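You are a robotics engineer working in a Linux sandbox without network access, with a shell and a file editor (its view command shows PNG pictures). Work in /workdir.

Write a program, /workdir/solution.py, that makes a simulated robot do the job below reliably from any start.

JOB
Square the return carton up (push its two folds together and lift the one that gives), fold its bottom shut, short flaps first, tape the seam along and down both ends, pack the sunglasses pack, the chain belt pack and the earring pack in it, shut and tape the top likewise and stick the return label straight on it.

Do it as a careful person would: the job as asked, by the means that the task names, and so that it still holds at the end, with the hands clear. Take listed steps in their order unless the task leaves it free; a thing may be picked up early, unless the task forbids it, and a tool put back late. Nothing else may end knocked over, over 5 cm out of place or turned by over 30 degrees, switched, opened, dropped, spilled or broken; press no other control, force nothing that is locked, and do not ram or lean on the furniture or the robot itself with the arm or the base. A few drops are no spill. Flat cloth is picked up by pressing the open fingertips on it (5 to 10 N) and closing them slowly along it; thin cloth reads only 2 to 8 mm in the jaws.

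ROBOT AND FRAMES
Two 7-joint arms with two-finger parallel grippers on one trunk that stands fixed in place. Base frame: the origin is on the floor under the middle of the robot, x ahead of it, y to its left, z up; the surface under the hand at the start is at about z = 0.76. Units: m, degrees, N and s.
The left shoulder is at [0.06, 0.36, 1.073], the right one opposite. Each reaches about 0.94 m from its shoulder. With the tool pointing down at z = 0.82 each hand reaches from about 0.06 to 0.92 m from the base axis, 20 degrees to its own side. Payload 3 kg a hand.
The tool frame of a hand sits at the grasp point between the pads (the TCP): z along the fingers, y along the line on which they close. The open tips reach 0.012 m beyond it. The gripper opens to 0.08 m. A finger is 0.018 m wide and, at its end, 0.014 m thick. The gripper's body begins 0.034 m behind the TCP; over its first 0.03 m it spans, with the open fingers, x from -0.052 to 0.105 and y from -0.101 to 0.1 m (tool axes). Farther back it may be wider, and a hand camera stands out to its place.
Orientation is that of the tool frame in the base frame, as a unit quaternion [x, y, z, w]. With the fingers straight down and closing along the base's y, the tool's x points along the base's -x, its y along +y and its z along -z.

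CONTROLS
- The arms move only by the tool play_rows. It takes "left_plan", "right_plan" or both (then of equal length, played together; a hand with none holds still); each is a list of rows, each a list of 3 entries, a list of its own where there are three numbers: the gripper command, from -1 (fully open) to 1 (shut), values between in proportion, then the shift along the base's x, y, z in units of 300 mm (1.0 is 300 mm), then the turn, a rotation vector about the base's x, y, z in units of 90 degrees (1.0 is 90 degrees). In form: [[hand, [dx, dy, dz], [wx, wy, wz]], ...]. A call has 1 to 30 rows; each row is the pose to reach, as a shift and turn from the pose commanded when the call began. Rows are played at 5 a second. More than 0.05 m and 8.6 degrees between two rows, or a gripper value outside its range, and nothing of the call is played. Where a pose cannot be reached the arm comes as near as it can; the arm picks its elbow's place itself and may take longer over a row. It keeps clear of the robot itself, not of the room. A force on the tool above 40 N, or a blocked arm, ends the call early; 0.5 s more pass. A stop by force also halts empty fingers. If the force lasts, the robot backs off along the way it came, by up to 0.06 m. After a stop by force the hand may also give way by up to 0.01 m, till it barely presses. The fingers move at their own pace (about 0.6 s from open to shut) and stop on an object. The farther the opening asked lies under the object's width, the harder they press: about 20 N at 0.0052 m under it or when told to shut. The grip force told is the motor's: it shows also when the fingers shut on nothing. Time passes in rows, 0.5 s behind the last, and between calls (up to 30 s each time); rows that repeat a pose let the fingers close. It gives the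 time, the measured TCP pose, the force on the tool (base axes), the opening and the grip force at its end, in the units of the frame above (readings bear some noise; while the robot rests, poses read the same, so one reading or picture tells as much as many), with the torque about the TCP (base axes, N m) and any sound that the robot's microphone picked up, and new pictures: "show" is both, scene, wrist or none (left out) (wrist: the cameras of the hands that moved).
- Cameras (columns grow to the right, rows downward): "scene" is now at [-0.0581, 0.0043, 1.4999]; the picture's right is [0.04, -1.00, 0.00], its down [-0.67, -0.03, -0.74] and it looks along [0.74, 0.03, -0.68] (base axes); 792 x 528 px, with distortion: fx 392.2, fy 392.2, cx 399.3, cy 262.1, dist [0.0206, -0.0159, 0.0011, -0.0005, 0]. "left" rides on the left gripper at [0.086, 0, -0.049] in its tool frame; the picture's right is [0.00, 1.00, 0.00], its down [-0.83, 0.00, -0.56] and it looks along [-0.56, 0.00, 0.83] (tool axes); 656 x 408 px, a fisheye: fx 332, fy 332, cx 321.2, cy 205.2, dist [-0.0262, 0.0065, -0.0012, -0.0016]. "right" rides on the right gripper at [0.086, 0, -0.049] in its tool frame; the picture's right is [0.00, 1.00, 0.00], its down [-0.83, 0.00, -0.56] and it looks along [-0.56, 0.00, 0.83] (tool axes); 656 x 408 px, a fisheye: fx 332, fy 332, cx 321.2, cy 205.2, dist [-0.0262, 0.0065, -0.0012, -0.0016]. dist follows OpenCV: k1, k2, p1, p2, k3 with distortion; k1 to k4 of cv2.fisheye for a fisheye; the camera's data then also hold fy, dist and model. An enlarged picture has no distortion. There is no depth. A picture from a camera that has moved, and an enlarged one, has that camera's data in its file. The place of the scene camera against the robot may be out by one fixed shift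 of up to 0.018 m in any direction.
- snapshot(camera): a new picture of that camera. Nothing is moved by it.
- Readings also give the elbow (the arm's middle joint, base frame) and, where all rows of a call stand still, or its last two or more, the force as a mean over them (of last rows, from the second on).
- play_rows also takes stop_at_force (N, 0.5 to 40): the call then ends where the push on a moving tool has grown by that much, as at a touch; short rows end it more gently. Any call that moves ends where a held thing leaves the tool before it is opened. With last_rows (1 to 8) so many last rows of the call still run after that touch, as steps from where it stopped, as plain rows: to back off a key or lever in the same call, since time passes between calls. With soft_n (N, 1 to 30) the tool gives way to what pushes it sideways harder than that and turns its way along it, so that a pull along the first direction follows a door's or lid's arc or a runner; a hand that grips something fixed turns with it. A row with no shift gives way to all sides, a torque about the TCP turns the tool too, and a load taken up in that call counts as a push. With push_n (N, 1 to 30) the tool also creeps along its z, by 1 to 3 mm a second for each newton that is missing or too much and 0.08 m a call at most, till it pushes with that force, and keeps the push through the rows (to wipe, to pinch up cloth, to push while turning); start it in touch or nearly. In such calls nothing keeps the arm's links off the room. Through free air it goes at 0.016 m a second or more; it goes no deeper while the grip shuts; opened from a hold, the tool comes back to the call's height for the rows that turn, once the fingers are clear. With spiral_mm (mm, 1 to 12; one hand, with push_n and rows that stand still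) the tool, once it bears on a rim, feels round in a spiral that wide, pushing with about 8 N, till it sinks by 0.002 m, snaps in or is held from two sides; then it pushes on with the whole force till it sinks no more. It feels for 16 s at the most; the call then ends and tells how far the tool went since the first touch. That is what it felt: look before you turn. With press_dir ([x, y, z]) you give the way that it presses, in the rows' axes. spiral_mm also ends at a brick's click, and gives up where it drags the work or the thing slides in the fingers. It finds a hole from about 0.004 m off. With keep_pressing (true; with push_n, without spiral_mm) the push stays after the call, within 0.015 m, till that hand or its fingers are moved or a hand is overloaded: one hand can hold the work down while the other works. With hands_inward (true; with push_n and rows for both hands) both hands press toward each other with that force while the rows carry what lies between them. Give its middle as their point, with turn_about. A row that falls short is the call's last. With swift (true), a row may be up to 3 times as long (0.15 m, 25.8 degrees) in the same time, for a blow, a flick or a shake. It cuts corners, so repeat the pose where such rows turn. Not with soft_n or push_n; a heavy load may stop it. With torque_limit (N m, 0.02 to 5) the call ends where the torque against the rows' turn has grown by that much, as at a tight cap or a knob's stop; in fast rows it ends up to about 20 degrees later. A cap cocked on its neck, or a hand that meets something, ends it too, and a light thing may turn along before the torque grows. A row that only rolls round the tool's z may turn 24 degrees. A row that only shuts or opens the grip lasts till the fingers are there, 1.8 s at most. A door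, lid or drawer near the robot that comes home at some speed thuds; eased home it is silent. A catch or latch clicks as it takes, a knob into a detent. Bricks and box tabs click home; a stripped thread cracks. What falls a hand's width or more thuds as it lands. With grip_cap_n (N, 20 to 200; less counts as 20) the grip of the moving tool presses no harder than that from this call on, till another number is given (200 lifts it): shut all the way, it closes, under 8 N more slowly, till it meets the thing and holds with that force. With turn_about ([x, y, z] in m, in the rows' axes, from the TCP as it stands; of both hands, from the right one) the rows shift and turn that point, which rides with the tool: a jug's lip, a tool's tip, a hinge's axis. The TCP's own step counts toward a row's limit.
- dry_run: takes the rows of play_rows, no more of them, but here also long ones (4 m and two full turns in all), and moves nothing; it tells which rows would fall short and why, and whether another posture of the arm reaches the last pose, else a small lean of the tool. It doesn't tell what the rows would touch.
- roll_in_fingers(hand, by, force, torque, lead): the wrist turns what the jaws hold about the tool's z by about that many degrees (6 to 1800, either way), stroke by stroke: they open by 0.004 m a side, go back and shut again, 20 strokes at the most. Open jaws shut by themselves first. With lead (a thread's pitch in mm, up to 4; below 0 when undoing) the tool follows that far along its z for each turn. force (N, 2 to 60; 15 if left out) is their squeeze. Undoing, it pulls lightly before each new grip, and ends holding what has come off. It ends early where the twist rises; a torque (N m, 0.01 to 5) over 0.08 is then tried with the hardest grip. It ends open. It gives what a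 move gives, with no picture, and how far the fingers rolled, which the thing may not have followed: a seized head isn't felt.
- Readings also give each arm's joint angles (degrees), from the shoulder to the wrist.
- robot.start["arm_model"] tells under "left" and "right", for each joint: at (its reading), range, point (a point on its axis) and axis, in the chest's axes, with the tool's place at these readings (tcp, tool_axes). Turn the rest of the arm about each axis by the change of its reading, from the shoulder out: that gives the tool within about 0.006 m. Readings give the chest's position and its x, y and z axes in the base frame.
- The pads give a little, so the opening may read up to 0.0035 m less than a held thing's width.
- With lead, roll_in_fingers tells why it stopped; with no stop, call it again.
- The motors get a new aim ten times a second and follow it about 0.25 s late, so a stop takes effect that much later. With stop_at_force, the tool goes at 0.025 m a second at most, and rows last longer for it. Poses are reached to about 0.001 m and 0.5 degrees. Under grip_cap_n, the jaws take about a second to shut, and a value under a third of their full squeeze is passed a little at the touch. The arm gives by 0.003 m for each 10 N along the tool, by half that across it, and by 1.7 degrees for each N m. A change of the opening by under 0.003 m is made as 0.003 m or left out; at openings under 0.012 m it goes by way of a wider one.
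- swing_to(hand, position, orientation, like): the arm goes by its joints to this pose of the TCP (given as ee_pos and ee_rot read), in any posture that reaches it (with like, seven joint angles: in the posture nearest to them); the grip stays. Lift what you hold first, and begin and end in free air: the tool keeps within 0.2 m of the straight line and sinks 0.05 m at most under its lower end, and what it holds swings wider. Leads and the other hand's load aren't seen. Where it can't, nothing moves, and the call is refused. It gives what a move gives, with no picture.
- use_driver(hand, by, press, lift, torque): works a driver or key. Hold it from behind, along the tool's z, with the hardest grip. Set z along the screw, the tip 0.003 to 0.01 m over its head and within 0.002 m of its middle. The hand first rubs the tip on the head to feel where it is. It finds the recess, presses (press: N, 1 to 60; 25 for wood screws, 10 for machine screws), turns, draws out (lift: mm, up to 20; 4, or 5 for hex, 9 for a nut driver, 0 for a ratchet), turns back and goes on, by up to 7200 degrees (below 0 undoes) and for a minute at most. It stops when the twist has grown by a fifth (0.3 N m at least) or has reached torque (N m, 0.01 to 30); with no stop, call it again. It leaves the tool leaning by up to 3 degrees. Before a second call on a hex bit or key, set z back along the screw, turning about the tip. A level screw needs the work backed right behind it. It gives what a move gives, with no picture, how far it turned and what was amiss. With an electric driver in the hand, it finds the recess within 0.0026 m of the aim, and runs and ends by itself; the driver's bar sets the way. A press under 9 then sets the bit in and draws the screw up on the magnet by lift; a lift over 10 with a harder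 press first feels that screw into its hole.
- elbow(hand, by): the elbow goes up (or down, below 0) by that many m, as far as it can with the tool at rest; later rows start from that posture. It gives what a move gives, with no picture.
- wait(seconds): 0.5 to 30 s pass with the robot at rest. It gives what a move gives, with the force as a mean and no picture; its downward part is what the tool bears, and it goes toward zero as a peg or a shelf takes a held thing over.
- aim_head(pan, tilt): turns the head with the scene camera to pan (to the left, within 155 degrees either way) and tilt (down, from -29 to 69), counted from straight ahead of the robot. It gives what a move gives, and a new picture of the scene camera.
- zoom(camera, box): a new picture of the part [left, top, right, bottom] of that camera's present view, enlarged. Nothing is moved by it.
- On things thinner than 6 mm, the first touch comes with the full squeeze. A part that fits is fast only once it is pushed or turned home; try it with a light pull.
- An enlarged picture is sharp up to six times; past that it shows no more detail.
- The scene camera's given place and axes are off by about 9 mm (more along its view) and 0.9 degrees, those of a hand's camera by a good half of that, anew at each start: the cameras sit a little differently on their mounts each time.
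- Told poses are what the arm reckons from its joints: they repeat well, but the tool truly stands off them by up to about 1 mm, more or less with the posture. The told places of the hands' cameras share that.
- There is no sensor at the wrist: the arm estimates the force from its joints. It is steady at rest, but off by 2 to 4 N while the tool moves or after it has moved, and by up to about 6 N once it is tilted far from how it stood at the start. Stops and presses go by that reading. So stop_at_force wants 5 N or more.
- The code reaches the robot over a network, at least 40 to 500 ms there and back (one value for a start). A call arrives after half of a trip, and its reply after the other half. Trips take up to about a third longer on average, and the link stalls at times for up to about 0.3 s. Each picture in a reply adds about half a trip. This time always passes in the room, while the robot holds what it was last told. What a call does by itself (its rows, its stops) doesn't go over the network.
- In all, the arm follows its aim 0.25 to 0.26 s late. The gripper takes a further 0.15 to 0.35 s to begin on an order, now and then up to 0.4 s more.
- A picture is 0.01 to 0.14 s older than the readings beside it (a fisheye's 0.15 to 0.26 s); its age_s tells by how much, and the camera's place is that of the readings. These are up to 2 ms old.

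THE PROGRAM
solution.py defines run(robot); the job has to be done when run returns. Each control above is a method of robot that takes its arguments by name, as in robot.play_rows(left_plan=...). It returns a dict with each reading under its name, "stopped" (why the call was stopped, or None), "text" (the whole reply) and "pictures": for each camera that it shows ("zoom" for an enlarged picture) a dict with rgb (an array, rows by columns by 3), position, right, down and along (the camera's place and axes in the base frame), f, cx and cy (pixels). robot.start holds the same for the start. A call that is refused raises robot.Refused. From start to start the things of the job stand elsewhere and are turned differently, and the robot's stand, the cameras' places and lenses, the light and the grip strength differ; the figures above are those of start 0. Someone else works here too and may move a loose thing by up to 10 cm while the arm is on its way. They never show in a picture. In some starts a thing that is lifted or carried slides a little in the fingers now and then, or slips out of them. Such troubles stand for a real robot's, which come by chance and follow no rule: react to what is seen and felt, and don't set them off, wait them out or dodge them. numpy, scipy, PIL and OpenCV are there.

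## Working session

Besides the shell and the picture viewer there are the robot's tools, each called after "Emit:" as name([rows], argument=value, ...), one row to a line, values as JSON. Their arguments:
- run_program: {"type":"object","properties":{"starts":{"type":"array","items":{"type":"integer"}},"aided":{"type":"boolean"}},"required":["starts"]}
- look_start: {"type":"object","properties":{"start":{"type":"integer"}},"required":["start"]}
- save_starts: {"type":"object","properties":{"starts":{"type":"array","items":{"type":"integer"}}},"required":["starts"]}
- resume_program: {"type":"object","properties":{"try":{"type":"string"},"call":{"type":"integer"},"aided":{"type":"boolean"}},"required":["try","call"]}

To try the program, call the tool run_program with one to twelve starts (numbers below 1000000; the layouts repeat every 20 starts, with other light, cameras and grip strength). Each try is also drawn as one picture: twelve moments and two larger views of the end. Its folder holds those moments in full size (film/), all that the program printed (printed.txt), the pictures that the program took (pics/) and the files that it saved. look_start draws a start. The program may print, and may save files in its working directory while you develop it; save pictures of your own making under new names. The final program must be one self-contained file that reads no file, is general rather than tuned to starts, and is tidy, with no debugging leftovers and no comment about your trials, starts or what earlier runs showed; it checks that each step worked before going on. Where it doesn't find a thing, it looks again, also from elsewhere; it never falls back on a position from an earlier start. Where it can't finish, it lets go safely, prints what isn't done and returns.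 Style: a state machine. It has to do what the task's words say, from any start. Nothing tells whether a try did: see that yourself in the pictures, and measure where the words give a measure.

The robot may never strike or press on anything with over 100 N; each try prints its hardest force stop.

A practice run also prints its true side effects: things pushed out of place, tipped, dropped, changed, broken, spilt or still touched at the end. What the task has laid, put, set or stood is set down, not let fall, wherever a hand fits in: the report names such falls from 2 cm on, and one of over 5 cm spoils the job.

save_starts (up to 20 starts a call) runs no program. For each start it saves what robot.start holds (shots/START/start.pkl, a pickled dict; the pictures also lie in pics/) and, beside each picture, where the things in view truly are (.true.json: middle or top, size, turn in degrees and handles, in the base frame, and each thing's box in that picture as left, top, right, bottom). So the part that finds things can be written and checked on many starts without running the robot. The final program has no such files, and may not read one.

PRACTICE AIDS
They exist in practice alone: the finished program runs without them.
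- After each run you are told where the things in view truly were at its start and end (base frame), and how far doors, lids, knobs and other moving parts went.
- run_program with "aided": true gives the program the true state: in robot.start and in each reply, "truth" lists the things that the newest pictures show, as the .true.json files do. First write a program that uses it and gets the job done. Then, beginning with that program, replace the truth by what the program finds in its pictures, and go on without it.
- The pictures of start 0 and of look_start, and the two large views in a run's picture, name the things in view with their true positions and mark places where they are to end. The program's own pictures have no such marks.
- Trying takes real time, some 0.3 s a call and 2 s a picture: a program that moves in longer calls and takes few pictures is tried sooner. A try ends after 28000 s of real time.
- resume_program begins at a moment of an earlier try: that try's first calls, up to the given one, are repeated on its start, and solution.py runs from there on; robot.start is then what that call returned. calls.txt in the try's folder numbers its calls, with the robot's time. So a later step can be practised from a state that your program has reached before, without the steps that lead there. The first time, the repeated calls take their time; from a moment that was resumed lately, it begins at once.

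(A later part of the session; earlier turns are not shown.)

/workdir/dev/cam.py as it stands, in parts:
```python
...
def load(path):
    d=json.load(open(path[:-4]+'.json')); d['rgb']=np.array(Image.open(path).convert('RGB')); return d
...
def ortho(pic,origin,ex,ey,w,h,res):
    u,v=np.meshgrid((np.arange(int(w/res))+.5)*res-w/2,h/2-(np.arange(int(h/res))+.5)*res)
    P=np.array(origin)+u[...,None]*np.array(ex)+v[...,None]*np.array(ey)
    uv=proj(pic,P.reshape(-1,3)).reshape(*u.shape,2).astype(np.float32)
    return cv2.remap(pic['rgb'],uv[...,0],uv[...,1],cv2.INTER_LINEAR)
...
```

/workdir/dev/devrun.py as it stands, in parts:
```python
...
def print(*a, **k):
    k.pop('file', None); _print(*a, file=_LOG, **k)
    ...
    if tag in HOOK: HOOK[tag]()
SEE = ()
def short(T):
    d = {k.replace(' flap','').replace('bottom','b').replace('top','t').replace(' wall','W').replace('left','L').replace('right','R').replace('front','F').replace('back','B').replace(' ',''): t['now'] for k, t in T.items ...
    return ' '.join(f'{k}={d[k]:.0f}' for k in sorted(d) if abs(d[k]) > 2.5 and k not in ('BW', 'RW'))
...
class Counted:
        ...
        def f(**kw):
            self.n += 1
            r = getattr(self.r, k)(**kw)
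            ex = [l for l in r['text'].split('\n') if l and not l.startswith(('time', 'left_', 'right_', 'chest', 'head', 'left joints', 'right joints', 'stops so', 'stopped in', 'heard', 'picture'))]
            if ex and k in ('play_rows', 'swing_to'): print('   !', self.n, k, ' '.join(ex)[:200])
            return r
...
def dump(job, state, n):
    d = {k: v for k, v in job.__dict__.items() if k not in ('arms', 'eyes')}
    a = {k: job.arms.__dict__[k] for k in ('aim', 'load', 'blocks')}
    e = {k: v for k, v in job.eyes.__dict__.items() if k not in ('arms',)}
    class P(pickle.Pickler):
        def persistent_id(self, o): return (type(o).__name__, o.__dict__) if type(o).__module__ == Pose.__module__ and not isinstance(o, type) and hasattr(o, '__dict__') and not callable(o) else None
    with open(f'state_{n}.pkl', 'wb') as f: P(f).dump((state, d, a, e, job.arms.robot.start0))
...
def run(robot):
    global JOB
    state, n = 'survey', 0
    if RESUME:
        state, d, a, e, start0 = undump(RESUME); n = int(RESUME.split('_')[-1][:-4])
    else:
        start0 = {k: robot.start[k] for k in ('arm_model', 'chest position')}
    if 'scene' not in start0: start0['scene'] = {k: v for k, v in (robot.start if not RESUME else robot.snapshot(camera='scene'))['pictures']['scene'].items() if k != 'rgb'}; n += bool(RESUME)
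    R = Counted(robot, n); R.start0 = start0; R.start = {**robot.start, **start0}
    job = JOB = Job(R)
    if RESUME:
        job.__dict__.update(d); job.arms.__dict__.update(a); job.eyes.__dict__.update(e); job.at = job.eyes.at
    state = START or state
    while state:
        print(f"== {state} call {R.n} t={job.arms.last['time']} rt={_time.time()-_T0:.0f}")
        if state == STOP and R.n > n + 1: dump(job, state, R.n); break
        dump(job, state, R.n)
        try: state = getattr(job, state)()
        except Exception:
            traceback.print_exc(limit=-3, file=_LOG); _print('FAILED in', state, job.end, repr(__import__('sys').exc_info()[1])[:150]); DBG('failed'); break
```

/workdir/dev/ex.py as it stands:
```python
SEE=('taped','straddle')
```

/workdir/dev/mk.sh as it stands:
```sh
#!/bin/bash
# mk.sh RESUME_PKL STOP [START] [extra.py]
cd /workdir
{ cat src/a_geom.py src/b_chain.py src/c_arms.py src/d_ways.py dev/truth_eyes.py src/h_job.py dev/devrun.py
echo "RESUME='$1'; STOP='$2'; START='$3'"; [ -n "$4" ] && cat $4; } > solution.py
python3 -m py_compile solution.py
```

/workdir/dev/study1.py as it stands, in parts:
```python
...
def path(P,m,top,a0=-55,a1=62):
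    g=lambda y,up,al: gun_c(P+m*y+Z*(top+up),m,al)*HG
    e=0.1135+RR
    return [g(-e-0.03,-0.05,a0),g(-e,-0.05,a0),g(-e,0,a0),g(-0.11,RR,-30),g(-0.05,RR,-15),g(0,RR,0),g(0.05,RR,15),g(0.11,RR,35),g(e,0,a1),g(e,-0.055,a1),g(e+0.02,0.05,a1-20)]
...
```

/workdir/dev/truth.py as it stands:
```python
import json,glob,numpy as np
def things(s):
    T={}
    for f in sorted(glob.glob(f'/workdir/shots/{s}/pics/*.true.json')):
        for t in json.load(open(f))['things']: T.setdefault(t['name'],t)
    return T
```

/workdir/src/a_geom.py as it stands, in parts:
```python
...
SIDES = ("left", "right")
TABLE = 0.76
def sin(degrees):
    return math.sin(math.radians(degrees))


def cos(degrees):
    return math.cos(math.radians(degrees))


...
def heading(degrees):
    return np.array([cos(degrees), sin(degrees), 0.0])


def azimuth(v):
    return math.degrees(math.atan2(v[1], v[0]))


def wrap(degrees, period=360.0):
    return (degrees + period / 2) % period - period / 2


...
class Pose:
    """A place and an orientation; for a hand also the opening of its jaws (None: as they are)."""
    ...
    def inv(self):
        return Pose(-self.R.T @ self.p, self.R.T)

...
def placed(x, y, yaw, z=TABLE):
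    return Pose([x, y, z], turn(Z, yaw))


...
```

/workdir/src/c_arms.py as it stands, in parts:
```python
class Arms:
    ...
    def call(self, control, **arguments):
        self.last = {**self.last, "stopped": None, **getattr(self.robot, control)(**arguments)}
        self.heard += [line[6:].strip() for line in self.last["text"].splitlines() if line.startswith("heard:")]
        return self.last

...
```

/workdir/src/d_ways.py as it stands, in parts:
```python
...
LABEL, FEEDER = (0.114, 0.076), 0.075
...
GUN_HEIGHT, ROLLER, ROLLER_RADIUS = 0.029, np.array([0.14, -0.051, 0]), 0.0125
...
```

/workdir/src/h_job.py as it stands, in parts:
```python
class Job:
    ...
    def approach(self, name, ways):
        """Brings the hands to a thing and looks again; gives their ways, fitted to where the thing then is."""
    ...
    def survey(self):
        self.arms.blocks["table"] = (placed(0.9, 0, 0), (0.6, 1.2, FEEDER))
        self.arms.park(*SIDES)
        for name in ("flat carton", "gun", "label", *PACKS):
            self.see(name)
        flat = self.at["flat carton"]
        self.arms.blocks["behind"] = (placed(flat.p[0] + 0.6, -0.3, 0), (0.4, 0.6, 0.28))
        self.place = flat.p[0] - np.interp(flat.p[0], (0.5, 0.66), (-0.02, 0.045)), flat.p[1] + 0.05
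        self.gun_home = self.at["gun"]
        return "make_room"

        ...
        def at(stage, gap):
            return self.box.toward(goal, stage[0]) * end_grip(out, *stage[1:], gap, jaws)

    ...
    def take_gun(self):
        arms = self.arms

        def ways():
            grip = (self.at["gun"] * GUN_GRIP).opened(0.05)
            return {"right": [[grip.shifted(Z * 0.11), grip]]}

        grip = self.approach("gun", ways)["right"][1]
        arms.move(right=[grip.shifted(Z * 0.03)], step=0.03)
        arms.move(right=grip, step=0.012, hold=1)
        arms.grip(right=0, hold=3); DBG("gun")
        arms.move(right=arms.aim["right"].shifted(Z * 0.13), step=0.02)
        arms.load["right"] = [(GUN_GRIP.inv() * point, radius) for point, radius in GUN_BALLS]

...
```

```bash
cd /workdir && df -h /workdir | tail -1; du -sh runs; cat runs/042_start4/pics/004_zoom.json; cat runs/042_start4/pics/007_right.json; cat > dev/truth_eyes.py <<'EOF'


class Eyes:
    def __init__(self, arms):
        self.arms, self.T, self.at = arms, {}, {}
    def merge(self, r):
        new = {t['name'].replace('return carton ', ''): t for t in r.get('truth') or []}
        self.T.update(new); return new
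    def blob_gun(self):
        pic = self.arms.call('snapshot', camera='scene')['pictures']['scene']; f = self.at['flat carton'].p
        x, y = np.meshgrid(np.arange(-0.15, 0.2, 0.002) + f[0], np.arange(-0.5, -0.2, 0.002) + f[1])
        P = np.stack([x, y, 0 * x + TABLE + 0.052], -1)
        c = (P - pic['position']) @ np.array([pic['right'], pic['down'], pic['along']]).T
        im = cv2.remap(pic['rgb'], (pic['cx'] + pic['f'] * c[..., 0] / c[..., 2]).astype('f'), (pic['cy'] + pic['f'] * c[..., 1] / c[..., 2]).astype('f'), cv2.INTER_LINEAR).astype(int)
        n, lab, st, _ = cv2.connectedComponentsWithStats((im[..., 2] > im[..., 0] * 1.25 + 8).astype('u1'))
        a, b = sorted((P[lab == k].mean(0) for k in 1 + np.argsort(-st[1:, 4])[:2]), key=lambda p: p[0])
        yaw = azimuth(b - a) - 11.9
        return dict(centre=placed(*b[:2], yaw) * [-0.031, -0.008, 0], yaw=yaw, tilt=0)
    def look(self, name):
        key = {'flat carton': 'return carton', 'carton': 'return carton', 'gun': 'blue tape gun', 'label': 'return label'}.get(name, name + ' pack')
        was = self.at.get(name); new = {}; A = self.arms
        if was is None or not RECORD: new.update(self.merge(A.call('snapshot', camera='scene')))
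        else:
            pic = A.robot.start0['scene']; half = 0.24 if 'carton' in name else 0.18
            c = np.array([pic['right'], pic['down'], pic['along']]) @ (was.p + Z * (0.1 if name == 'carton' else 0.02) - pic['position'])
            u, v = pic['cx'] + pic['f'] * c[0] / c[2], pic['cy'] + pic['f'] * c[1] / c[2]; s = half / c[2] * pic['f']
            new.update(self.merge(A.call('zoom', camera='scene', box=[int(max(0, u - s)), int(max(0, v - s * .8)), int(min(792, u + s)), int(min(528, v + s * .8))])))
        if key not in new or (RECORD and was is not None):
            for c in SIDES: new.update(self.merge(A.call('snapshot', camera=c)))
            pickle.dump(dict(name=name, n=A.robot.n, was=was and (was.p, was.R), truth=new, state=STATE[0], end=JOB.end, last={k: v for k, v in A.last.items() if k not in ('pictures', 'text', 'truth')}), open(f'look_{A.robot.n:03d}.pkl', 'wb'))
        if key not in new:
            print('    not seen', name)
            if name == 'gun' and key not in self.T: self.T[key] = self.blob_gun()
            if key not in self.T: return False
        T = self.T; c = T[key]; extra = ''
        if name == 'flat carton': b = placed(*(np.array(c['centre']) + 0.08 * heading(c['yaw']))[:2], c['yaw'])
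        elif name == 'carton':
            n = heading(c['yaw'] + 90); s = 1 if n[:2] @ (was.p - c['centre'])[:2] > 0 else -1
            ws = [np.array(T[k]['centre']) for k in ('back wall', 'left wall', 'right wall') if k in new]
            if ws: s = 1 if n[:2] @ (ws[0] - c['centre'])[:2] > 0 else -1
            P = np.array(c['centre']) + 0.08175 * heading(c['yaw'] + s * T['left wall']['now'])
            b = placed(P[0], P[1], was.yaw + wrap(c['yaw'] - was.yaw, 180)); extra = f"z {c['centre'][2]} " + short(T)
            if key not in new: b = was
        elif name == 'gun': b = placed(*c['centre'][:2], c['yaw'], TABLE + GUN_HEIGHT)
        else: b = placed(*c['centre'][:2], c['yaw'] + 90, TABLE + FEEDER * (name == 'label'))
        print('    see', name, np.round(b.p[:2], 3), round(b.yaw), 'tilt', c['tilt'], *(() if was is None else ('off', np.round((b.p - was.p)[:2] * 1000), round(wrap(b.yaw - was.yaw), 1))), extra)
        self.at[name] = b
        return True
    def flaps(self):
        out = {}
        for k, t in self.T.items():
            if k.endswith('top flap'):
                v = self.at['carton'].inv() * t['pivot']
                out[('left' if v[0] > 0 else 'right') if abs(v[0]) > abs(v[1]) else ('near' if v[1] > 0 else 'far')] = t['now']
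        return out
EOF
python3 - <<'EOF'
s=open('/workdir/dev/devrun.py').read()
s=s.replace("SEE = ()\n","SEE = (); RECORD = True; STATE = ['']\n").replace("        dump(job, state, R.n)\n        try:","        dump(job, state, R.n); STATE[0] = state\n        try:")
open('/workdir/dev/devrun.py','w').write(s)
s=open('/workdir/src/h_job.py').read()
s=s.replace("        self.gun_home = self.at[\"gun\"]\n","")
s=s.replace("""        grip = self.approach("gun", ways)["right"][1]
""","""        grip = self.approach("gun", ways)["right"][1]
        self.gun_home = self.gun_home or self.at["gun"]
""")
open('/workdir/src/h_job.py','w').write(s)
EOF
dev/mk.sh "" make_room "" dev/ex.py
```

```text
/dev/vda        252G  2.2G   79G   3% /
752M	runs
{"position": [-0.0631, -0.0028, 1.4922], "right": [-0.0282, -0.9996, 0.0], "down": [-0.7276, 0.0205, -0.6857], "along": [0.6854, -0.0193, -0.7279], "f": 848.4, "cx": -141.9, "cy": 346.4, "age_s": 0.104}{"position": [0.3817, -0.4175, 1.3183], "right": [0.1709, 0.9853, 0.0014], "down": [0.814, -0.142, 0.5632], "along": [0.5551, -0.0951, -0.8263], "f": 332.0, "cx": 321.2, "cy": 205.2, "fy": 332.0, "dist": [-0.0262, 0.0065, -0.0012, -0.0016], "model": "fisheye", "age_s": 0.208}
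```

Emit:
run_program(starts=[4], aided=true)

```text
start 4: the program ran to its end; ended at 10 s after 11 calls; force stops 0; side effects: none; picture: runs/043_start4/film.png
truly, at the start (base frame, m): return carton middle [0.576, -0.169, 0.762], turned -93.0 degrees; sunglasses pack middle [0.717, 0.073, 0.78], turned -89.0 degrees; return carton inside top [0.531, -0.167, 0.843], turned -93.0 degrees; chain belt pack middle [0.533, 0.075, 0.778], turned 137.0 degrees; earring pack middle [0.537, 0.192, 0.774], turned -92.0 degrees; return label middle [0.673, 0.253, 0.835], turned -119.0 degrees; return carton back wall middle [0.567, -0.329, 0.771], turned to 178.0 degrees (shut 90.0, open 0.0); return carton back top flap middle [0.659, -0.334, 0.771], turned to 0.0 degrees (shut 90.0, open 0.0); return carton back bottom flap middle [0.476, -0.324, 0.771], turned to 0.0 degrees (shut 90.0, open 0.0); return carton right bottom flap middle [0.478, -0.354, 0.765], turned to -0.0 degrees (shut 90.0, open 0.0); return carton front top flap middle [0.667, -0.174, 0.762], turned to 0.0 degrees (shut 90.0, open 0.0); return carton left wall middle [0.577, -0.139, 0.768], turned to 2.0 degrees (shut 90.0, open 0.0); blue tape gun middle [0.654, -0.563, 0.789], turned 19.0 degrees; return carton front bottom flap middle [0.484, -0.164, 0.762], turned to 0.0 degrees (shut 90.0, open 0.0); return carton left top flap middle [0.664, -0.144, 0.768], turned to 0.0 degrees (shut 90.0, open 0.0); return carton left bottom flap middle [0.49, -0.135, 0.768], turned to 0.0 degrees (shut 90.0, open 0.0)
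truly, at the end (base frame, m): return carton middle [0.576, -0.169, 0.762], turned -93.0 degrees; sunglasses pack middle [0.717, 0.073, 0.78], turned -89.0 degrees; return carton inside top [0.531, -0.167, 0.843], turned -93.0 degrees; chain belt pack middle [0.533, 0.075, 0.778], turned 137.0 degrees; earring pack middle [0.537, 0.192, 0.774], turned -92.0 degrees; return label middle [0.673, 0.253, 0.835], turned -119.0 degrees
truly, parts that move: return carton back wall turns from 90 (shut) to 0 (open) degrees: 178 at the start, 178 to 178 on the way, 178 at the end; return carton back top flap turns from 90 (shut) to 0 (open) degrees: 0 at the start, 0 to 0 on the way, 0 at the end; return carton back bottom flap turns from 90 (shut) to 0 (open) degrees: 0 at the start, 0 to 0 on the way, 0 at the end; return carton right bottom flap turns from 90 (shut) to 0 (open) degrees: -0 at the start, -0 to -0 on the way, -0 at the end; return carton front top flap turns from 90 (shut) to 0 (open) degrees: 0 at the start, 0 to 0 on the way, 0 at the end; return carton left wall turns from 90 (shut) to 0 (open) degrees: 2 at the start, 2 to 2 on the way, 2 at the end; return carton front bottom flap turns from 90 (shut) to 0 (open) degrees: 0 at the start, 0 to 0 on the way, 0 at the end; return carton left top flap turns from 90 (shut) to 0 (open) degrees: 0 at the start, 0 to 0 on the way, 0 at the end
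```

```bash
cd /workdir && cat runs/043_start4/log.txt
```

```text
== survey call 0 t=0.0 rt=0
    see flat carton [ 0.572 -0.249] -93 tilt 0 
    not seen gun
    see gun [ 0.715 -0.585] 9 tilt 0 
    see label [0.673 0.253] -29 tilt 0 
    see sunglasses [0.717 0.073] 1 tilt 0 
    see chain belt [0.533 0.075] -133 tilt 0 
    see earring [0.537 0.192] -2 tilt 0 
== make_room call 11 t=4.3 rt=19
```

```bash
cd /workdir && python3 - <<'EOF'
import sys; sys.path.insert(0,'dev')
from cam import *
from truth import things
from PIL import Image
ims=[]
for s in (4,0,3,8,13,19):
    pic=load(f'runs/042_start{s}/pics/003_scene.png'); T=things(s); c=T['return carton']
    f=np.array(c['centre'])+0.08*np.array([np.cos(np.radians(c['yaw'])),np.sin(np.radians(c['yaw'])),0])
    im=ortho(pic,[f[0]+0.025,f[1]-0.35,0.812],[0,-1,0],[1,0,0],0.3,0.35,0.002)
    i=im.astype(int); m=(i[...,2]>i[...,0]*1.5+15)&(i[...,2]>i[...,1]*1.15)
    ims.append(np.vstack([im,np.repeat(m[...,None]*255,3,2).astype('u1')]))
Image.fromarray(np.hstack(ims)).save('/tmp/m.png')
EOF
```

```text
(no output)
```

View /tmp/m.png

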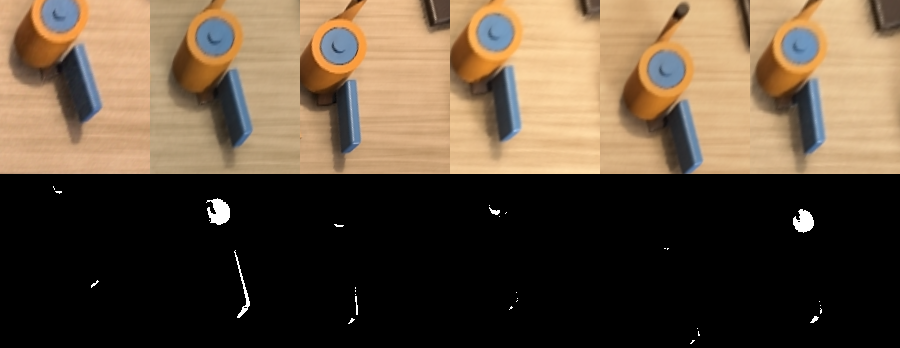

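```bash
cd /workdir && sed -i 's/im\[..., 2\] > im\[..., 0\] \* 1.25 + 8/(im[..., 2] > im[..., 0] * 1.08) \& (im[..., 2] > 45)/; s/np.arange(-0.15, 0.2, 0.002) + f\[0\], np.arange(-0.5, -0.2, 0.002)/np.arange(-0.15, 0.22, 0.002) + f[0], np.arange(-0.43, -0.2, 0.002)/' dev/truth_eyes.py && python3 - <<'EOF'
import sys; sys.path.insert(0,'dev')
from cam import *
from truth import things
exec(open('src/a_geom.py').read()); exec(open('dev/truth_eyes.py').read())
for s in (4,0,3,8,13,19):
    pic=load(f'runs/042_start{s}/pics/003_scene.png'); T=things(s); c=T['return carton']
    f=np.array(c['centre'])+0.08*heading(c['yaw'])
    class A:
        def call(*a,**k): return {'pictures':{'scene':pic}}
    E=Eyes(A()); E.at['flat carton']=Pose(f); g=E.blob_gun(); t=T.get('blue tape gun')
    print(s,g['centre'].round(3),round(g['yaw']),t and (t['centre'],t['yaw']))
EOF
dev/mk.sh "" label "" dev/ex.py
```

```text
4 [ 0.716 -0.583  0.76 ] 7 ([0.654, -0.563, 0.789], 19.0)
0 [ 0.781 -0.512  0.76 ] 7 None
3 [ 0.553 -0.503  0.76 ] -3 None
8 [ 0.613 -0.611  0.76 ] -1 ([0.605, -0.604, 0.789], 9.0)
13 [ 0.624 -0.536  0.76 ] 6 ([0.598, -0.523, 0.789], 14.0)
19 [ 0.685 -0.621  0.76 ] -2 None
```

```bash
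cd /workdir && python3 - <<'EOF'
s=open('dev/truth_eyes.py').read()
s=s.replace("camera='scene')['pictures']['scene']; f =","camera='right')['pictures']['right']; f =")
s=s.replace("""        im = cv2.remap(pic['rgb'], (pic['cx'] + pic['f'] * c[..., 0] / c[..., 2]).astype('f'), (pic['cy'] + pic['f'] * c[..., 1] / c[..., 2]).astype('f'), cv2.INTER_LINEAR).astype(int)""",
"""        r = np.hypot(c[..., 0], c[..., 1]) + 1e-9; t = np.arctan2(r, c[..., 2]); t = t * (1 + pic['dist'][0] * t * t) / r
        im = cv2.remap(pic['rgb'], (pic['cx'] + pic['f'] * c[..., 0] * t).astype('f'), (pic['cy'] + pic['f'] * c[..., 1] * t).astype('f'), cv2.INTER_LINEAR).astype(int)""")
s=s.replace("- 11.9","- 7")
open('dev/truth_eyes.py','w').write(s)
import sys; sys.path.insert(0,'dev')
from cam import *
from truth import things
exec(open('src/a_geom.py').read()); exec(open('dev/truth_eyes.py').read())
for s in (4,0,3,8,13,19):
    pic=load(f'runs/042_start{s}/pics/007_right.png'); T=things(s); c=T['return carton']
    f=np.array(c['centre'])+0.08*heading(c['yaw'])
    class A:
        def call(*a,**k): return {'pictures':{'right':pic}}
    E=Eyes(A()); E.at['flat carton']=Pose(f); g=E.blob_gun(); t=T.get('blue tape gun')
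    print(s,g['centre'].round(3),round(g['yaw']),t and (t['centre'],t['yaw']))
EOF
dev/mk.sh "" label "" dev/ex.py
```

```text
Traceback (most recent call last):
  File "<stdin>", line 17, in <module>
  File "<string>", line 17, in blob_gun
ValueError: not enough values to unpack (expected 2, got 1)
```

```bash
cd /workdir && python3 - <<'EOF'
import sys; sys.path.insert(0,'dev')
from cam import *
from truth import things
from PIL import Image
ims=[]
for s in (4,0,3,8,13,19):
    pic=load(f'runs/042_start{s}/pics/007_right.png'); T=things(s); c=T['return carton']
    f=np.array(c['centre'])+0.08*np.array([np.cos(np.radians(c['yaw'])),np.sin(np.radians(c['yaw'])),0])
    im=ortho(pic,[f[0]+0.025,f[1]-0.33,0.812],[0,-1,0],[1,0,0],0.24,0.36,0.0012)
    ims.append(im)
    print(im[150-40:150+60:20,100].tolist())
Image.fromarray(np.hstack(ims)).save('/tmp/m.png')
EOF
```

```text
[[209, 188, 167], [26, 31, 35], [39, 36, 34], [46, 35, 23], [71, 54, 38]]
[[199, 166, 129], [44, 29, 8], [119, 112, 99], [91, 80, 65], [110, 94, 74]]
[[184, 143, 104], [186, 146, 105], [179, 139, 100], [177, 138, 99], [170, 131, 93]]
[[178, 147, 111], [170, 141, 106], [153, 139, 123], [91, 111, 134], [78, 110, 144]]
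[[235, 201, 151], [155, 151, 155], [142, 144, 150], [138, 112, 97], [104, 64, 27]]
[[125, 132, 141], [225, 144, 64], [131, 122, 111], [106, 129, 152], [103, 126, 149]]
```

View /tmp/m.png

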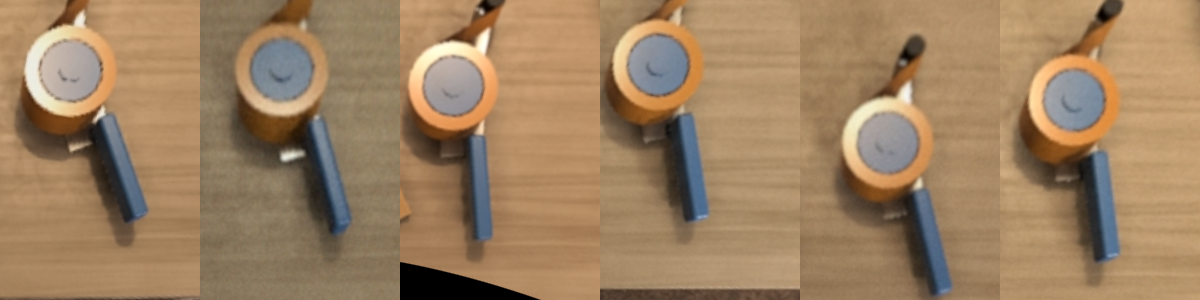

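```bash
cd /workdir && python3 - <<'EOF'
s=open('dev/truth_eyes.py').read()
a=s.index("        a, b = sorted("); b=s.index("    def look")
s=s[:a]+"""        H = max((P[lab == k] for k in range(1, n) if st[k, 4] > 200), key=lambda p: np.ptp(p[:, 0]) - np.ptp(p[:, 1]))
        d = np.linalg.eigh(np.cov(H.T))[1][:, -1]; yaw = wrap(azimuth(d), 180)
        return dict(centre=placed(*H.mean(0)[:2], yaw) * [0.09, 0.0175, 0], yaw=yaw, tilt=0)
"""+s[b:]
s=s.replace("TABLE + 0.052","TABLE + 0.038").replace("np.arange(-0.43, -0.2, 0.002)","np.arange(-0.47, -0.2, 0.002)")
open('dev/truth_eyes.py','w').write(s)
import sys; sys.path.insert(0,'dev')
from cam import *
from truth import things
exec(open('src/a_geom.py').read()); exec(open('dev/truth_eyes.py').read())
for s in (4,0,3,8,13,19):
    pic=load(f'runs/042_start{s}/pics/007_right.png'); T=things(s); c=T['return carton']
    f=np.array(c['centre'])+0.08*heading(c['yaw'])
    class A:
        def call(*a,**k): return {'pictures':{'right':pic}}
    E=Eyes(A()); E.at['flat carton']=Pose(f); g=E.blob_gun(); t=T.get('blue tape gun')
    print(s,g['centre'].round(3),round(g['yaw']),t and (t['centre'],t['yaw']))
EOF
dev/mk.sh "" label "" dev/ex.py
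```

```text
4 [ 0.66  -0.566  0.76 ] 19 ([0.654, -0.563, 0.789], 19.0)
0 [ 0.769 -0.499  0.76 ] 14 None
3 [ 0.547 -0.501  0.76 ] 4 None
8 [ 0.601 -0.608  0.76 ] 8 ([0.605, -0.604, 0.789], 9.0)
13 [ 0.592 -0.523  0.76 ] 14 ([0.598, -0.523, 0.789], 14.0)
19 [ 0.656 -0.627  0.76 ] 6 None
```

Emit:
run_program(starts=[4,0,3,13], aided=true)

```text
start 4: the program ran to its end; ended at 217 s after 112 calls; force stops 0; side effects: return carton back bottom is still touched; return carton front bottom is still touched; picture: runs/044_start4/film.png
truly, at the start (base frame, m): return carton middle [0.576, -0.169, 0.762], turned -93.0 degrees; sunglasses pack middle [0.717, 0.073, 0.78], turned -89.0 degrees; return carton inside top [0.531, -0.167, 0.843], turned -93.0 degrees; chain belt pack middle [0.533, 0.075, 0.778], turned 137.0 degrees; earring pack middle [0.537, 0.192, 0.774], turned -92.0 degrees; return label middle [0.673, 0.253, 0.835], turned -119.0 degrees; return carton back wall middle [0.567, -0.329, 0.771], turned to 178.0 degrees (shut 90.0, open 0.0); return carton back top flap middle [0.659, -0.334, 0.771], turned to 0.0 degrees (shut 90.0, open 0.0); return carton back bottom flap middle [0.476, -0.324, 0.771], turned to 0.0 degrees (shut 90.0, open 0.0); return carton right bottom flap middle [0.478, -0.354, 0.765], turned to -0.0 degrees (shut 90.0, open 0.0); return carton front top flap middle [0.667, -0.174, 0.762], turned to 0.0 degrees (shut 90.0, open 0.0); return carton left wall middle [0.577, -0.139, 0.768], turned to 2.0 degrees (shut 90.0, open 0.0); blue tape gun middle [0.654, -0.563, 0.789], turned 19.0 degrees; return carton front bottom flap middle [0.484, -0.164, 0.762], turned to 0.0 degrees (shut 90.0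, open 0.0); return carton left top flap middle [0.664, -0.144, 0.768], turned to 0.0 degrees (shut 90.0, open 0.0); return carton left bottom flap middle [0.49, -0.135, 0.768], turned to 0.0 degrees (shut 90.0, open 0.0)
truly, at the end (base frame, m): return carton middle [0.488, -0.23, 0.892], turned -68.0 degrees; sunglasses pack middle [0.717, 0.073, 0.78], turned -89.0 degrees; return carton inside top [0.564, -0.199, 0.936], turned -68.0 degrees; chain belt pack middle [0.533, 0.075, 0.778], turned 137.0 degrees; earring pack middle [0.537, 0.192, 0.774], turned -92.0 degrees; return label middle [0.673, 0.253, 0.835], turned -119.0 degrees; return carton left bottom flap middle [0.537, -0.133, 0.939], turned to 89.6 degrees (shut 90.0, open 0.0); return carton left wall middle [0.522, -0.095, 0.891], turned to 89.9 degrees (shut 90.0, open 0.0); return carton back bottom flap middle [0.602, -0.183, 0.943], turned to 88.2 degrees (shut 90.0, open 0.0); return carton front bottom flap middle [0.526, -0.215, 0.943], turned to 88.3 degrees (shut 90.0, open 0.0); return carton back wall middle [0.64, -0.168, 0.892], turned to 90.1 degrees (shut 90.0, open 0.0); return carton right bottom flap middle [0.591, -0.265, 0.939], turned to 89.6 degrees (shut 90.0, open 0.0); return carton left top flap middle [0.522, -0.096, 0.804], turned to -0.0 degrees (shut 90.0, open 0.0); blue tape gun middle [0.775, -0.445, 0.789], turned 140.0 degrees; return carton front top flap middle [0.489, -0.23, 0.8], turned to 0.6 degrees (shut 90.0, open 0.0); return carton right wall middle [0.606, -0.303, 0.892], turned to 89.9 degrees (shut 90.0, open 0.0)
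truly, parts that move: return carton back wall turns from 90 (shut) to 0 (open) degrees: 178 at the start, 85.3 to 178 on the way, 90.1 at the end; return carton back top flap turns from 90 (shut) to 0 (open) degrees: 0 at the start, -0.7 to 0.8 on the way, 0.3 at the end; return carton back bottom flap turns from 90 (shut) to 0 (open) degrees: 0 at the start, -0.3 to 90.3 on the way, 88.2 at the end; return carton right bottom flap turns from 90 (shut) to 0 (open) degrees: -0 at the start, -0 to 91.2 on the way, 89.6 at the end; return carton front top flap turns from 90 (shut) to 0 (open) degrees: 0 at the start, -0.2 to 1.3 on the way, 0.6 at the end; return carton left wall turns from 90 (shut) to 0 (open) degrees: 2 at the start, 2 to 94.7 on the way, 89.9 at the end; return carton front bottom flap turns from 90 (shut) to 0 (open) degrees: 0 at the start, -0.2 to 90.3 on the way, 88.3 at the end; return carton left top flap turns from 90 (shut) to 0 (open) degrees: 0 at the start, 0 to 0 on the way, -0 at the end
FAILED in tape bottom Trouble('stopped (right hand): the held thing left the tool; the commanded pose is now the measured one')

start 0: the program ran to its end; ended at 245 s after 143 calls; force stops 0; side effects: return carton is still touched; return carton right is still touched; return carton back is still touched; return carton left is still touched; picture: runs/044_start0/film.png
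truly, at the start (base frame, m): return carton middle [0.703, -0.091, 0.762], turned -103.0 degrees; sunglasses pack middle [0.819, 0.085, 0.78], turned -98.0 degrees; return carton inside top [0.66, -0.081, 0.843], turned -103.0 degrees; chain belt pack middle [0.629, 0.132, 0.778], turned 46.0 degrees; earring pack middle [0.68, 0.278, 0.774], turned 38.0 degrees; return label middle [0.787, 0.259, 0.835], turned -93.0 degrees; return carton back bottom flap middle [0.577, -0.226, 0.771], turned to 0.0 degrees (shut 90.0, open 0.0); return carton right bottom flap middle [0.574, -0.256, 0.765], turned to -0.0 degrees (shut 90.0, open 0.0); return carton back wall middle [0.666, -0.247, 0.771], turned to 178.0 degrees (shut 90.0, open 0.0); return carton front bottom flap middle [0.614, -0.07, 0.762], turned to 0.0 degrees (shut 90.0, open 0.0); return carton left bottom flap middle [0.625, -0.042, 0.768], turned to 0.0 degrees (shut 90.0, open 0.0); return carton left wall middle [0.71, -0.062, 0.768], turned to 2.0 degrees (shut 90.0, open 0.0); return carton back top flap middle [0.755, -0.268, 0.771], turned to 0.0 degrees (shut 90.0, open 0.0); return carton front top flap middle [0.792, -0.112, 0.762], turned to 0.0 degrees (shut 90.0, open 0.0); return carton left top flap middle [0.795, -0.082, 0.768], turned to 0.0 degrees (shut 90.0, open 0.0)
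truly, at the end (base frame, m): return carton middle [0.658, -0.196, 0.892], turned 12.0 degrees; sunglasses pack middle [0.819, 0.085, 0.78], turned -98.0 degrees; return carton inside top [0.641, -0.116, 0.936], turned 12.0 degrees; chain belt pack middle [0.629, 0.132, 0.778], turned 46.0 degrees; earring pack middle [0.68, 0.278, 0.774], turned 38.0 degrees; return label middle [0.787, 0.259, 0.835], turned -93.0 degrees; return carton right bottom flap middle [0.71, -0.101, 0.938], turned to 90.0 degrees (shut 90.0, open 0.0); return carton left bottom flap middle [0.571, -0.13, 0.938], turned to 90.0 degrees (shut 90.0, open 0.0); return carton right wall middle [0.75, -0.092, 0.892], turned to 89.7 degrees (shut 90.0, open 0.0); return carton left wall middle [0.531, -0.139, 0.891], turned to 89.7 degrees (shut 90.0, open 0.0); return carton front bottom flap middle [0.649, -0.156, 0.942], turned to 90.3 degrees (shut 90.0, open 0.0); return carton back wall middle [0.624, -0.035, 0.892], turned to 90.3 degrees (shut 90.0, open 0.0); return carton back bottom flap middle [0.633, -0.075, 0.942], turned to 90.3 degrees (shut 90.0, open 0.0); return carton left top flap middle [0.532, -0.139, 0.804], turned to 0.0 degrees (shut 90.0, open 0.0); return carton right top flap middle [0.75, -0.092, 0.804], turned to -0.0 degrees (shut 90.0, open 0.0); return carton back top flap middle [0.624, -0.035, 0.8], turned to -0.4 degrees (shut 90.0, open 0.0)
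truly, parts that move: return carton back bottom flap turns from 90 (shut) to 0 (open) degrees: 0 at the start, -0.6 to 90.3 on the way, 90.3 at the end; return carton right bottom flap turns from 90 (shut) to 0 (open) degrees: -0 at the start, -0 to 90.3 on the way, 90 at the end; return carton back wall turns from 90 (shut) to 0 (open) degrees: 178 at the start, 86.3 to 178 on the way, 90.3 at the end; return carton front bottom flap turns from 90 (shut) to 0 (open) degrees: 0 at the start, -0.2 to 90.3 on the way, 90.3 at the end; return carton left bottom flap turns from 90 (shut) to 0 (open) degrees: 0 at the start, 0 to 90 on the way, 90 at the end; return carton left wall turns from 90 (shut) to 0 (open) degrees: 2 at the start, 2 to 93.7 on the way, 89.7 at the end; return carton back top flap turns from 90 (shut) to 0 (open) degrees: 0 at the start, -0.7 to 0.8 on the way, -0.4 at the end; return carton front top flap turns from 90 (shut) to 0 (open) degrees: 0 at the start, -0.1 to 1.2 on the way, 1.2 at the end
FAILED in tape bottom Trouble('stopped in row 2 (left hand): the held thing left the tool; the commanded pose is now the measured one')

start 3: the program ran to its end; ended at 33 s after 34 calls; force stops 0; side effects: none; picture: runs/044_start3/film.png
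truly, at the start (base frame, m): return carton middle [0.442, -0.144, 0.762], turned -64.0 degrees; sunglasses pack middle [0.594, 0.143, 0.78], turned -82.0 degrees; return carton inside top [0.401, -0.164, 0.843], turned -64.0 degrees; chain belt pack middle [0.424, 0.124, 0.778], turned -62.0 degrees; earring pack middle [0.441, 0.248, 0.774], turned 60.0 degrees; return label middle [0.579, 0.279, 0.835], turned -97.0 degrees; label feeder middle [0.605, 0.276, 0.797], turned -97.0 degrees; return carton left wall middle [0.428, -0.117, 0.768], turned to 2.0 degrees (shut 90.0, open 0.0); return carton left top flap middle [0.507, -0.079, 0.768], turned to 0.0 degrees (shut 90.0, open 0.0); return carton front top flap middle [0.524, -0.105, 0.762], turned to 0.0 degrees (shut 90.0, open 0.0); return carton back wall middle [0.511, -0.288, 0.771], turned to 178.0 degrees (shut 90.0, open 0.0); return carton back top flap middle [0.593, -0.249, 0.771], turned to 0.0 degrees (shut 90.0, open 0.0); return carton left bottom flap middle [0.35, -0.155, 0.768], turned to 0.0 degrees (shut 90.0, open 0.0); return carton front bottom flap middle [0.359, -0.184, 0.762], turned to 0.0 degrees (shut 90.0, open 0.0); return carton back bottom flap middle [0.428, -0.328, 0.771], turned to 0.0 degrees (shut 90.0, open 0.0); leaflet middle [0.82, -0.15, 0.893], turned -90.0 degrees
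truly, at the end (base frame, m): return carton middle [0.466, -0.126, 0.762], turned -89.0 degrees; sunglasses pack middle [0.594, 0.143, 0.78], turned -82.0 degrees; return carton inside top [0.422, -0.127, 0.843], turned -89.0 degrees; chain belt pack middle [0.424, 0.124, 0.778], turned -62.0 degrees; earring pack middle [0.441, 0.248, 0.774], turned 60.0 degrees; return label middle [0.579, 0.279, 0.835], turned -97.0 degrees; return carton left wall middle [0.466, -0.096, 0.768], turned to 2.0 degrees (shut 90.0, open 0.0); return carton left bottom flap middle [0.378, -0.097, 0.768], turned to 0.0 degrees (shut 90.0, open 0.0); return carton left top flap middle [0.553, -0.095, 0.768], turned to 0.0 degrees (shut 90.0, open 0.0); return carton front bottom flap middle [0.375, -0.127, 0.762], turned to 0.0 degrees (shut 90.0, open 0.0); return carton front top flap middle [0.558, -0.125, 0.762], turned to 0.0 degrees (shut 90.0, open 0.0); return carton back wall middle [0.469, -0.286, 0.771], turned to 178.0 degrees (shut 90.0, open 0.0); return carton back bottom flap middle [0.377, -0.287, 0.771], turned to 0.0 degrees (shut 90.0, open 0.0); return carton back top flap middle [0.56, -0.285, 0.771], turned to 0.0 degrees (shut 90.0, open 0.0); return carton right bottom flap middle [0.382, -0.317, 0.765], turned to -0.0 degrees (shut 90.0, open 0.0); label feeder middle [0.605, 0.276, 0.797], turned -97.0 degrees
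truly, parts that move: return carton left wall turns from 90 (shut) to 0 (open) degrees: 2 at the start, 2 to 2 on the way, 2 at the end; return carton left top flap turns from 90 (shut) to 0 (open) degrees: 0 at the start, 0 to 0 on the way, 0 at the end; return carton front top flap turns from 90 (shut) to 0 (open) degrees: 0 at the start, 0 to 0 on the way, 0 at the end; return carton back wall turns from 90 (shut) to 0 (open) degrees: 178 at the start, 178 to 178 on the way, 178 at the end; return carton back top flap turns from 90 (shut) to 0 (open) degrees: 0 at the start, 0 to 0 on the way, 0 at the end; return carton left bottom flap turns from 90 (shut) to 0 (open) degrees: 0 at the start, 0 to 0 on the way, 0 at the end; return carton front bottom flap turns from 90 (shut) to 0 (open) degrees: 0 at the start, 0 to 0 on the way, 0 at the end; return carton back bottom flap turns from 90 (shut) to 0 (open) degrees: 0 at the start, 0 to 0 on the way, 0 at the end
FAILED in square bottom Trouble('the right hand fell short')

start 13: the program ran to its end; ended at 295 s after 158 calls; force stops 0; side effects: return carton is still touched; return carton right is still touched; return carton back is still touched; return carton left is still touched; picture: runs/044_start13/film.png
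truly, at the start (base frame, m): return carton middle [0.584, -0.11, 0.762], turned -84.0 degrees; sunglasses pack middle [0.659, 0.131, 0.78], turned -66.0 degrees; return carton inside top [0.54, -0.115, 0.843], turned -84.0 degrees; chain belt pack middle [0.461, 0.1, 0.778], turned -126.0 degrees; earring pack middle [0.448, 0.212, 0.774], turned -75.0 degrees; return label middle [0.639, 0.268, 0.835], turned -80.0 degrees; return carton back wall middle [0.602, -0.269, 0.771], turned to 178.0 degrees (shut 90.0, open 0.0); return carton back top flap middle [0.693, -0.259, 0.771], turned to 0.0 degrees (shut 90.0, open 0.0); return carton back bottom flap middle [0.511, -0.279, 0.771], turned to 0.0 degrees (shut 90.0, open 0.0); label feeder middle [0.665, 0.272, 0.797], turned -80.0 degrees; return carton right bottom flap middle [0.518, -0.308, 0.765], turned to -0.0 degrees (shut 90.0, open 0.0); blue tape gun middle [0.598, -0.523, 0.789], turned 14.0 degrees; leaflet middle [0.87, -0.15, 0.893], turned -90.0 degrees; return carton front top flap middle [0.675, -0.1, 0.762], turned to 0.0 degrees (shut 90.0, open 0.0); return carton left wall middle [0.581, -0.08, 0.768], turned to 2.0 degrees (shut 90.0, open 0.0); return carton front bottom flap middle [0.493, -0.12, 0.762], turned to 0.0 degrees (shut 90.0, open 0.0)
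truly, at the end (base frame, m): return carton middle [0.523, -0.201, 0.892], turned -40.0 degrees; sunglasses pack middle [0.659, 0.131, 0.78], turned -66.0 degrees; return carton inside top [0.576, -0.138, 0.936], turned -40.0 degrees; chain belt pack middle [0.461, 0.1, 0.778], turned -126.0 degrees; earring pack middle [0.448, 0.212, 0.774], turned -75.0 degrees; return label middle [0.639, 0.268, 0.835], turned -80.0 degrees; return carton right bottom flap middle [0.631, -0.185, 0.939], turned to 90.0 degrees (shut 90.0, open 0.0); return carton left bottom flap middle [0.522, -0.093, 0.938], turned to 90.0 degrees (shut 90.0, open 0.0); return carton left wall middle [0.491, -0.066, 0.891], turned to 89.4 degrees (shut 90.0, open 0.0); return carton right wall middle [0.662, -0.211, 0.892], turned to 89.4 degrees (shut 90.0, open 0.0); return carton front bottom flap middle [0.549, -0.17, 0.942], turned to 90.3 degrees (shut 90.0, open 0.0); return carton back bottom flap middle [0.604, -0.108, 0.942], turned to 90.3 degrees (shut 90.0, open 0.0); return carton back wall middle [0.63, -0.077, 0.892], turned to 90.6 degrees (shut 90.0, open 0.0); return carton left top flap middle [0.491, -0.066, 0.804], turned to -0.0 degrees (shut 90.0, open 0.0); return carton right top flap middle [0.662, -0.212, 0.804], turned to -0.0 degrees (shut 90.0, open 0.0); return carton back top flap middle [0.63, -0.077, 0.8], turned to -0.0 degrees (shut 90.0, open 0.0)
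truly, parts that move: return carton back wall turns from 90 (shut) to 0 (open) degrees: 178 at the start, 85.4 to 178 on the way, 90.6 at the end; return carton back top flap turns from 90 (shut) to 0 (open) degrees: 0 at the start, -0.1 to 1.3 on the way, -0 at the end; return carton back bottom flap turns from 90 (shut) to 0 (open) degrees: 0 at the start, -0.2 to 90.3 on the way, 90.3 at the end; return carton right bottom flap turns from 90 (shut) to 0 (open) degrees: -0 at the start, -0 to 90.5 on the way, 90 at the end; return carton front top flap turns from 90 (shut) to 0 (open) degrees: 0 at the start, 0 to 1.5 on the way, 1 at the end; return carton left wall turns from 90 (shut) to 0 (open) degrees: 2 at the start, 2 to 94.6 on the way, 89.4 at the end; return carton front bottom flap turns from 90 (shut) to 0 (open) degrees: 0 at the start, 0 to 90.3 on the way, 90.3 at the end; return carton left top flap turns from 90 (shut) to 0 (open) degrees: 0 at the start, 0 to 0 on the way, -0 at the end
FAILED in tape bottom Trouble('stopped in row 6 (right hand): the held thing left the tool; the commanded pose is now the measured one')
```

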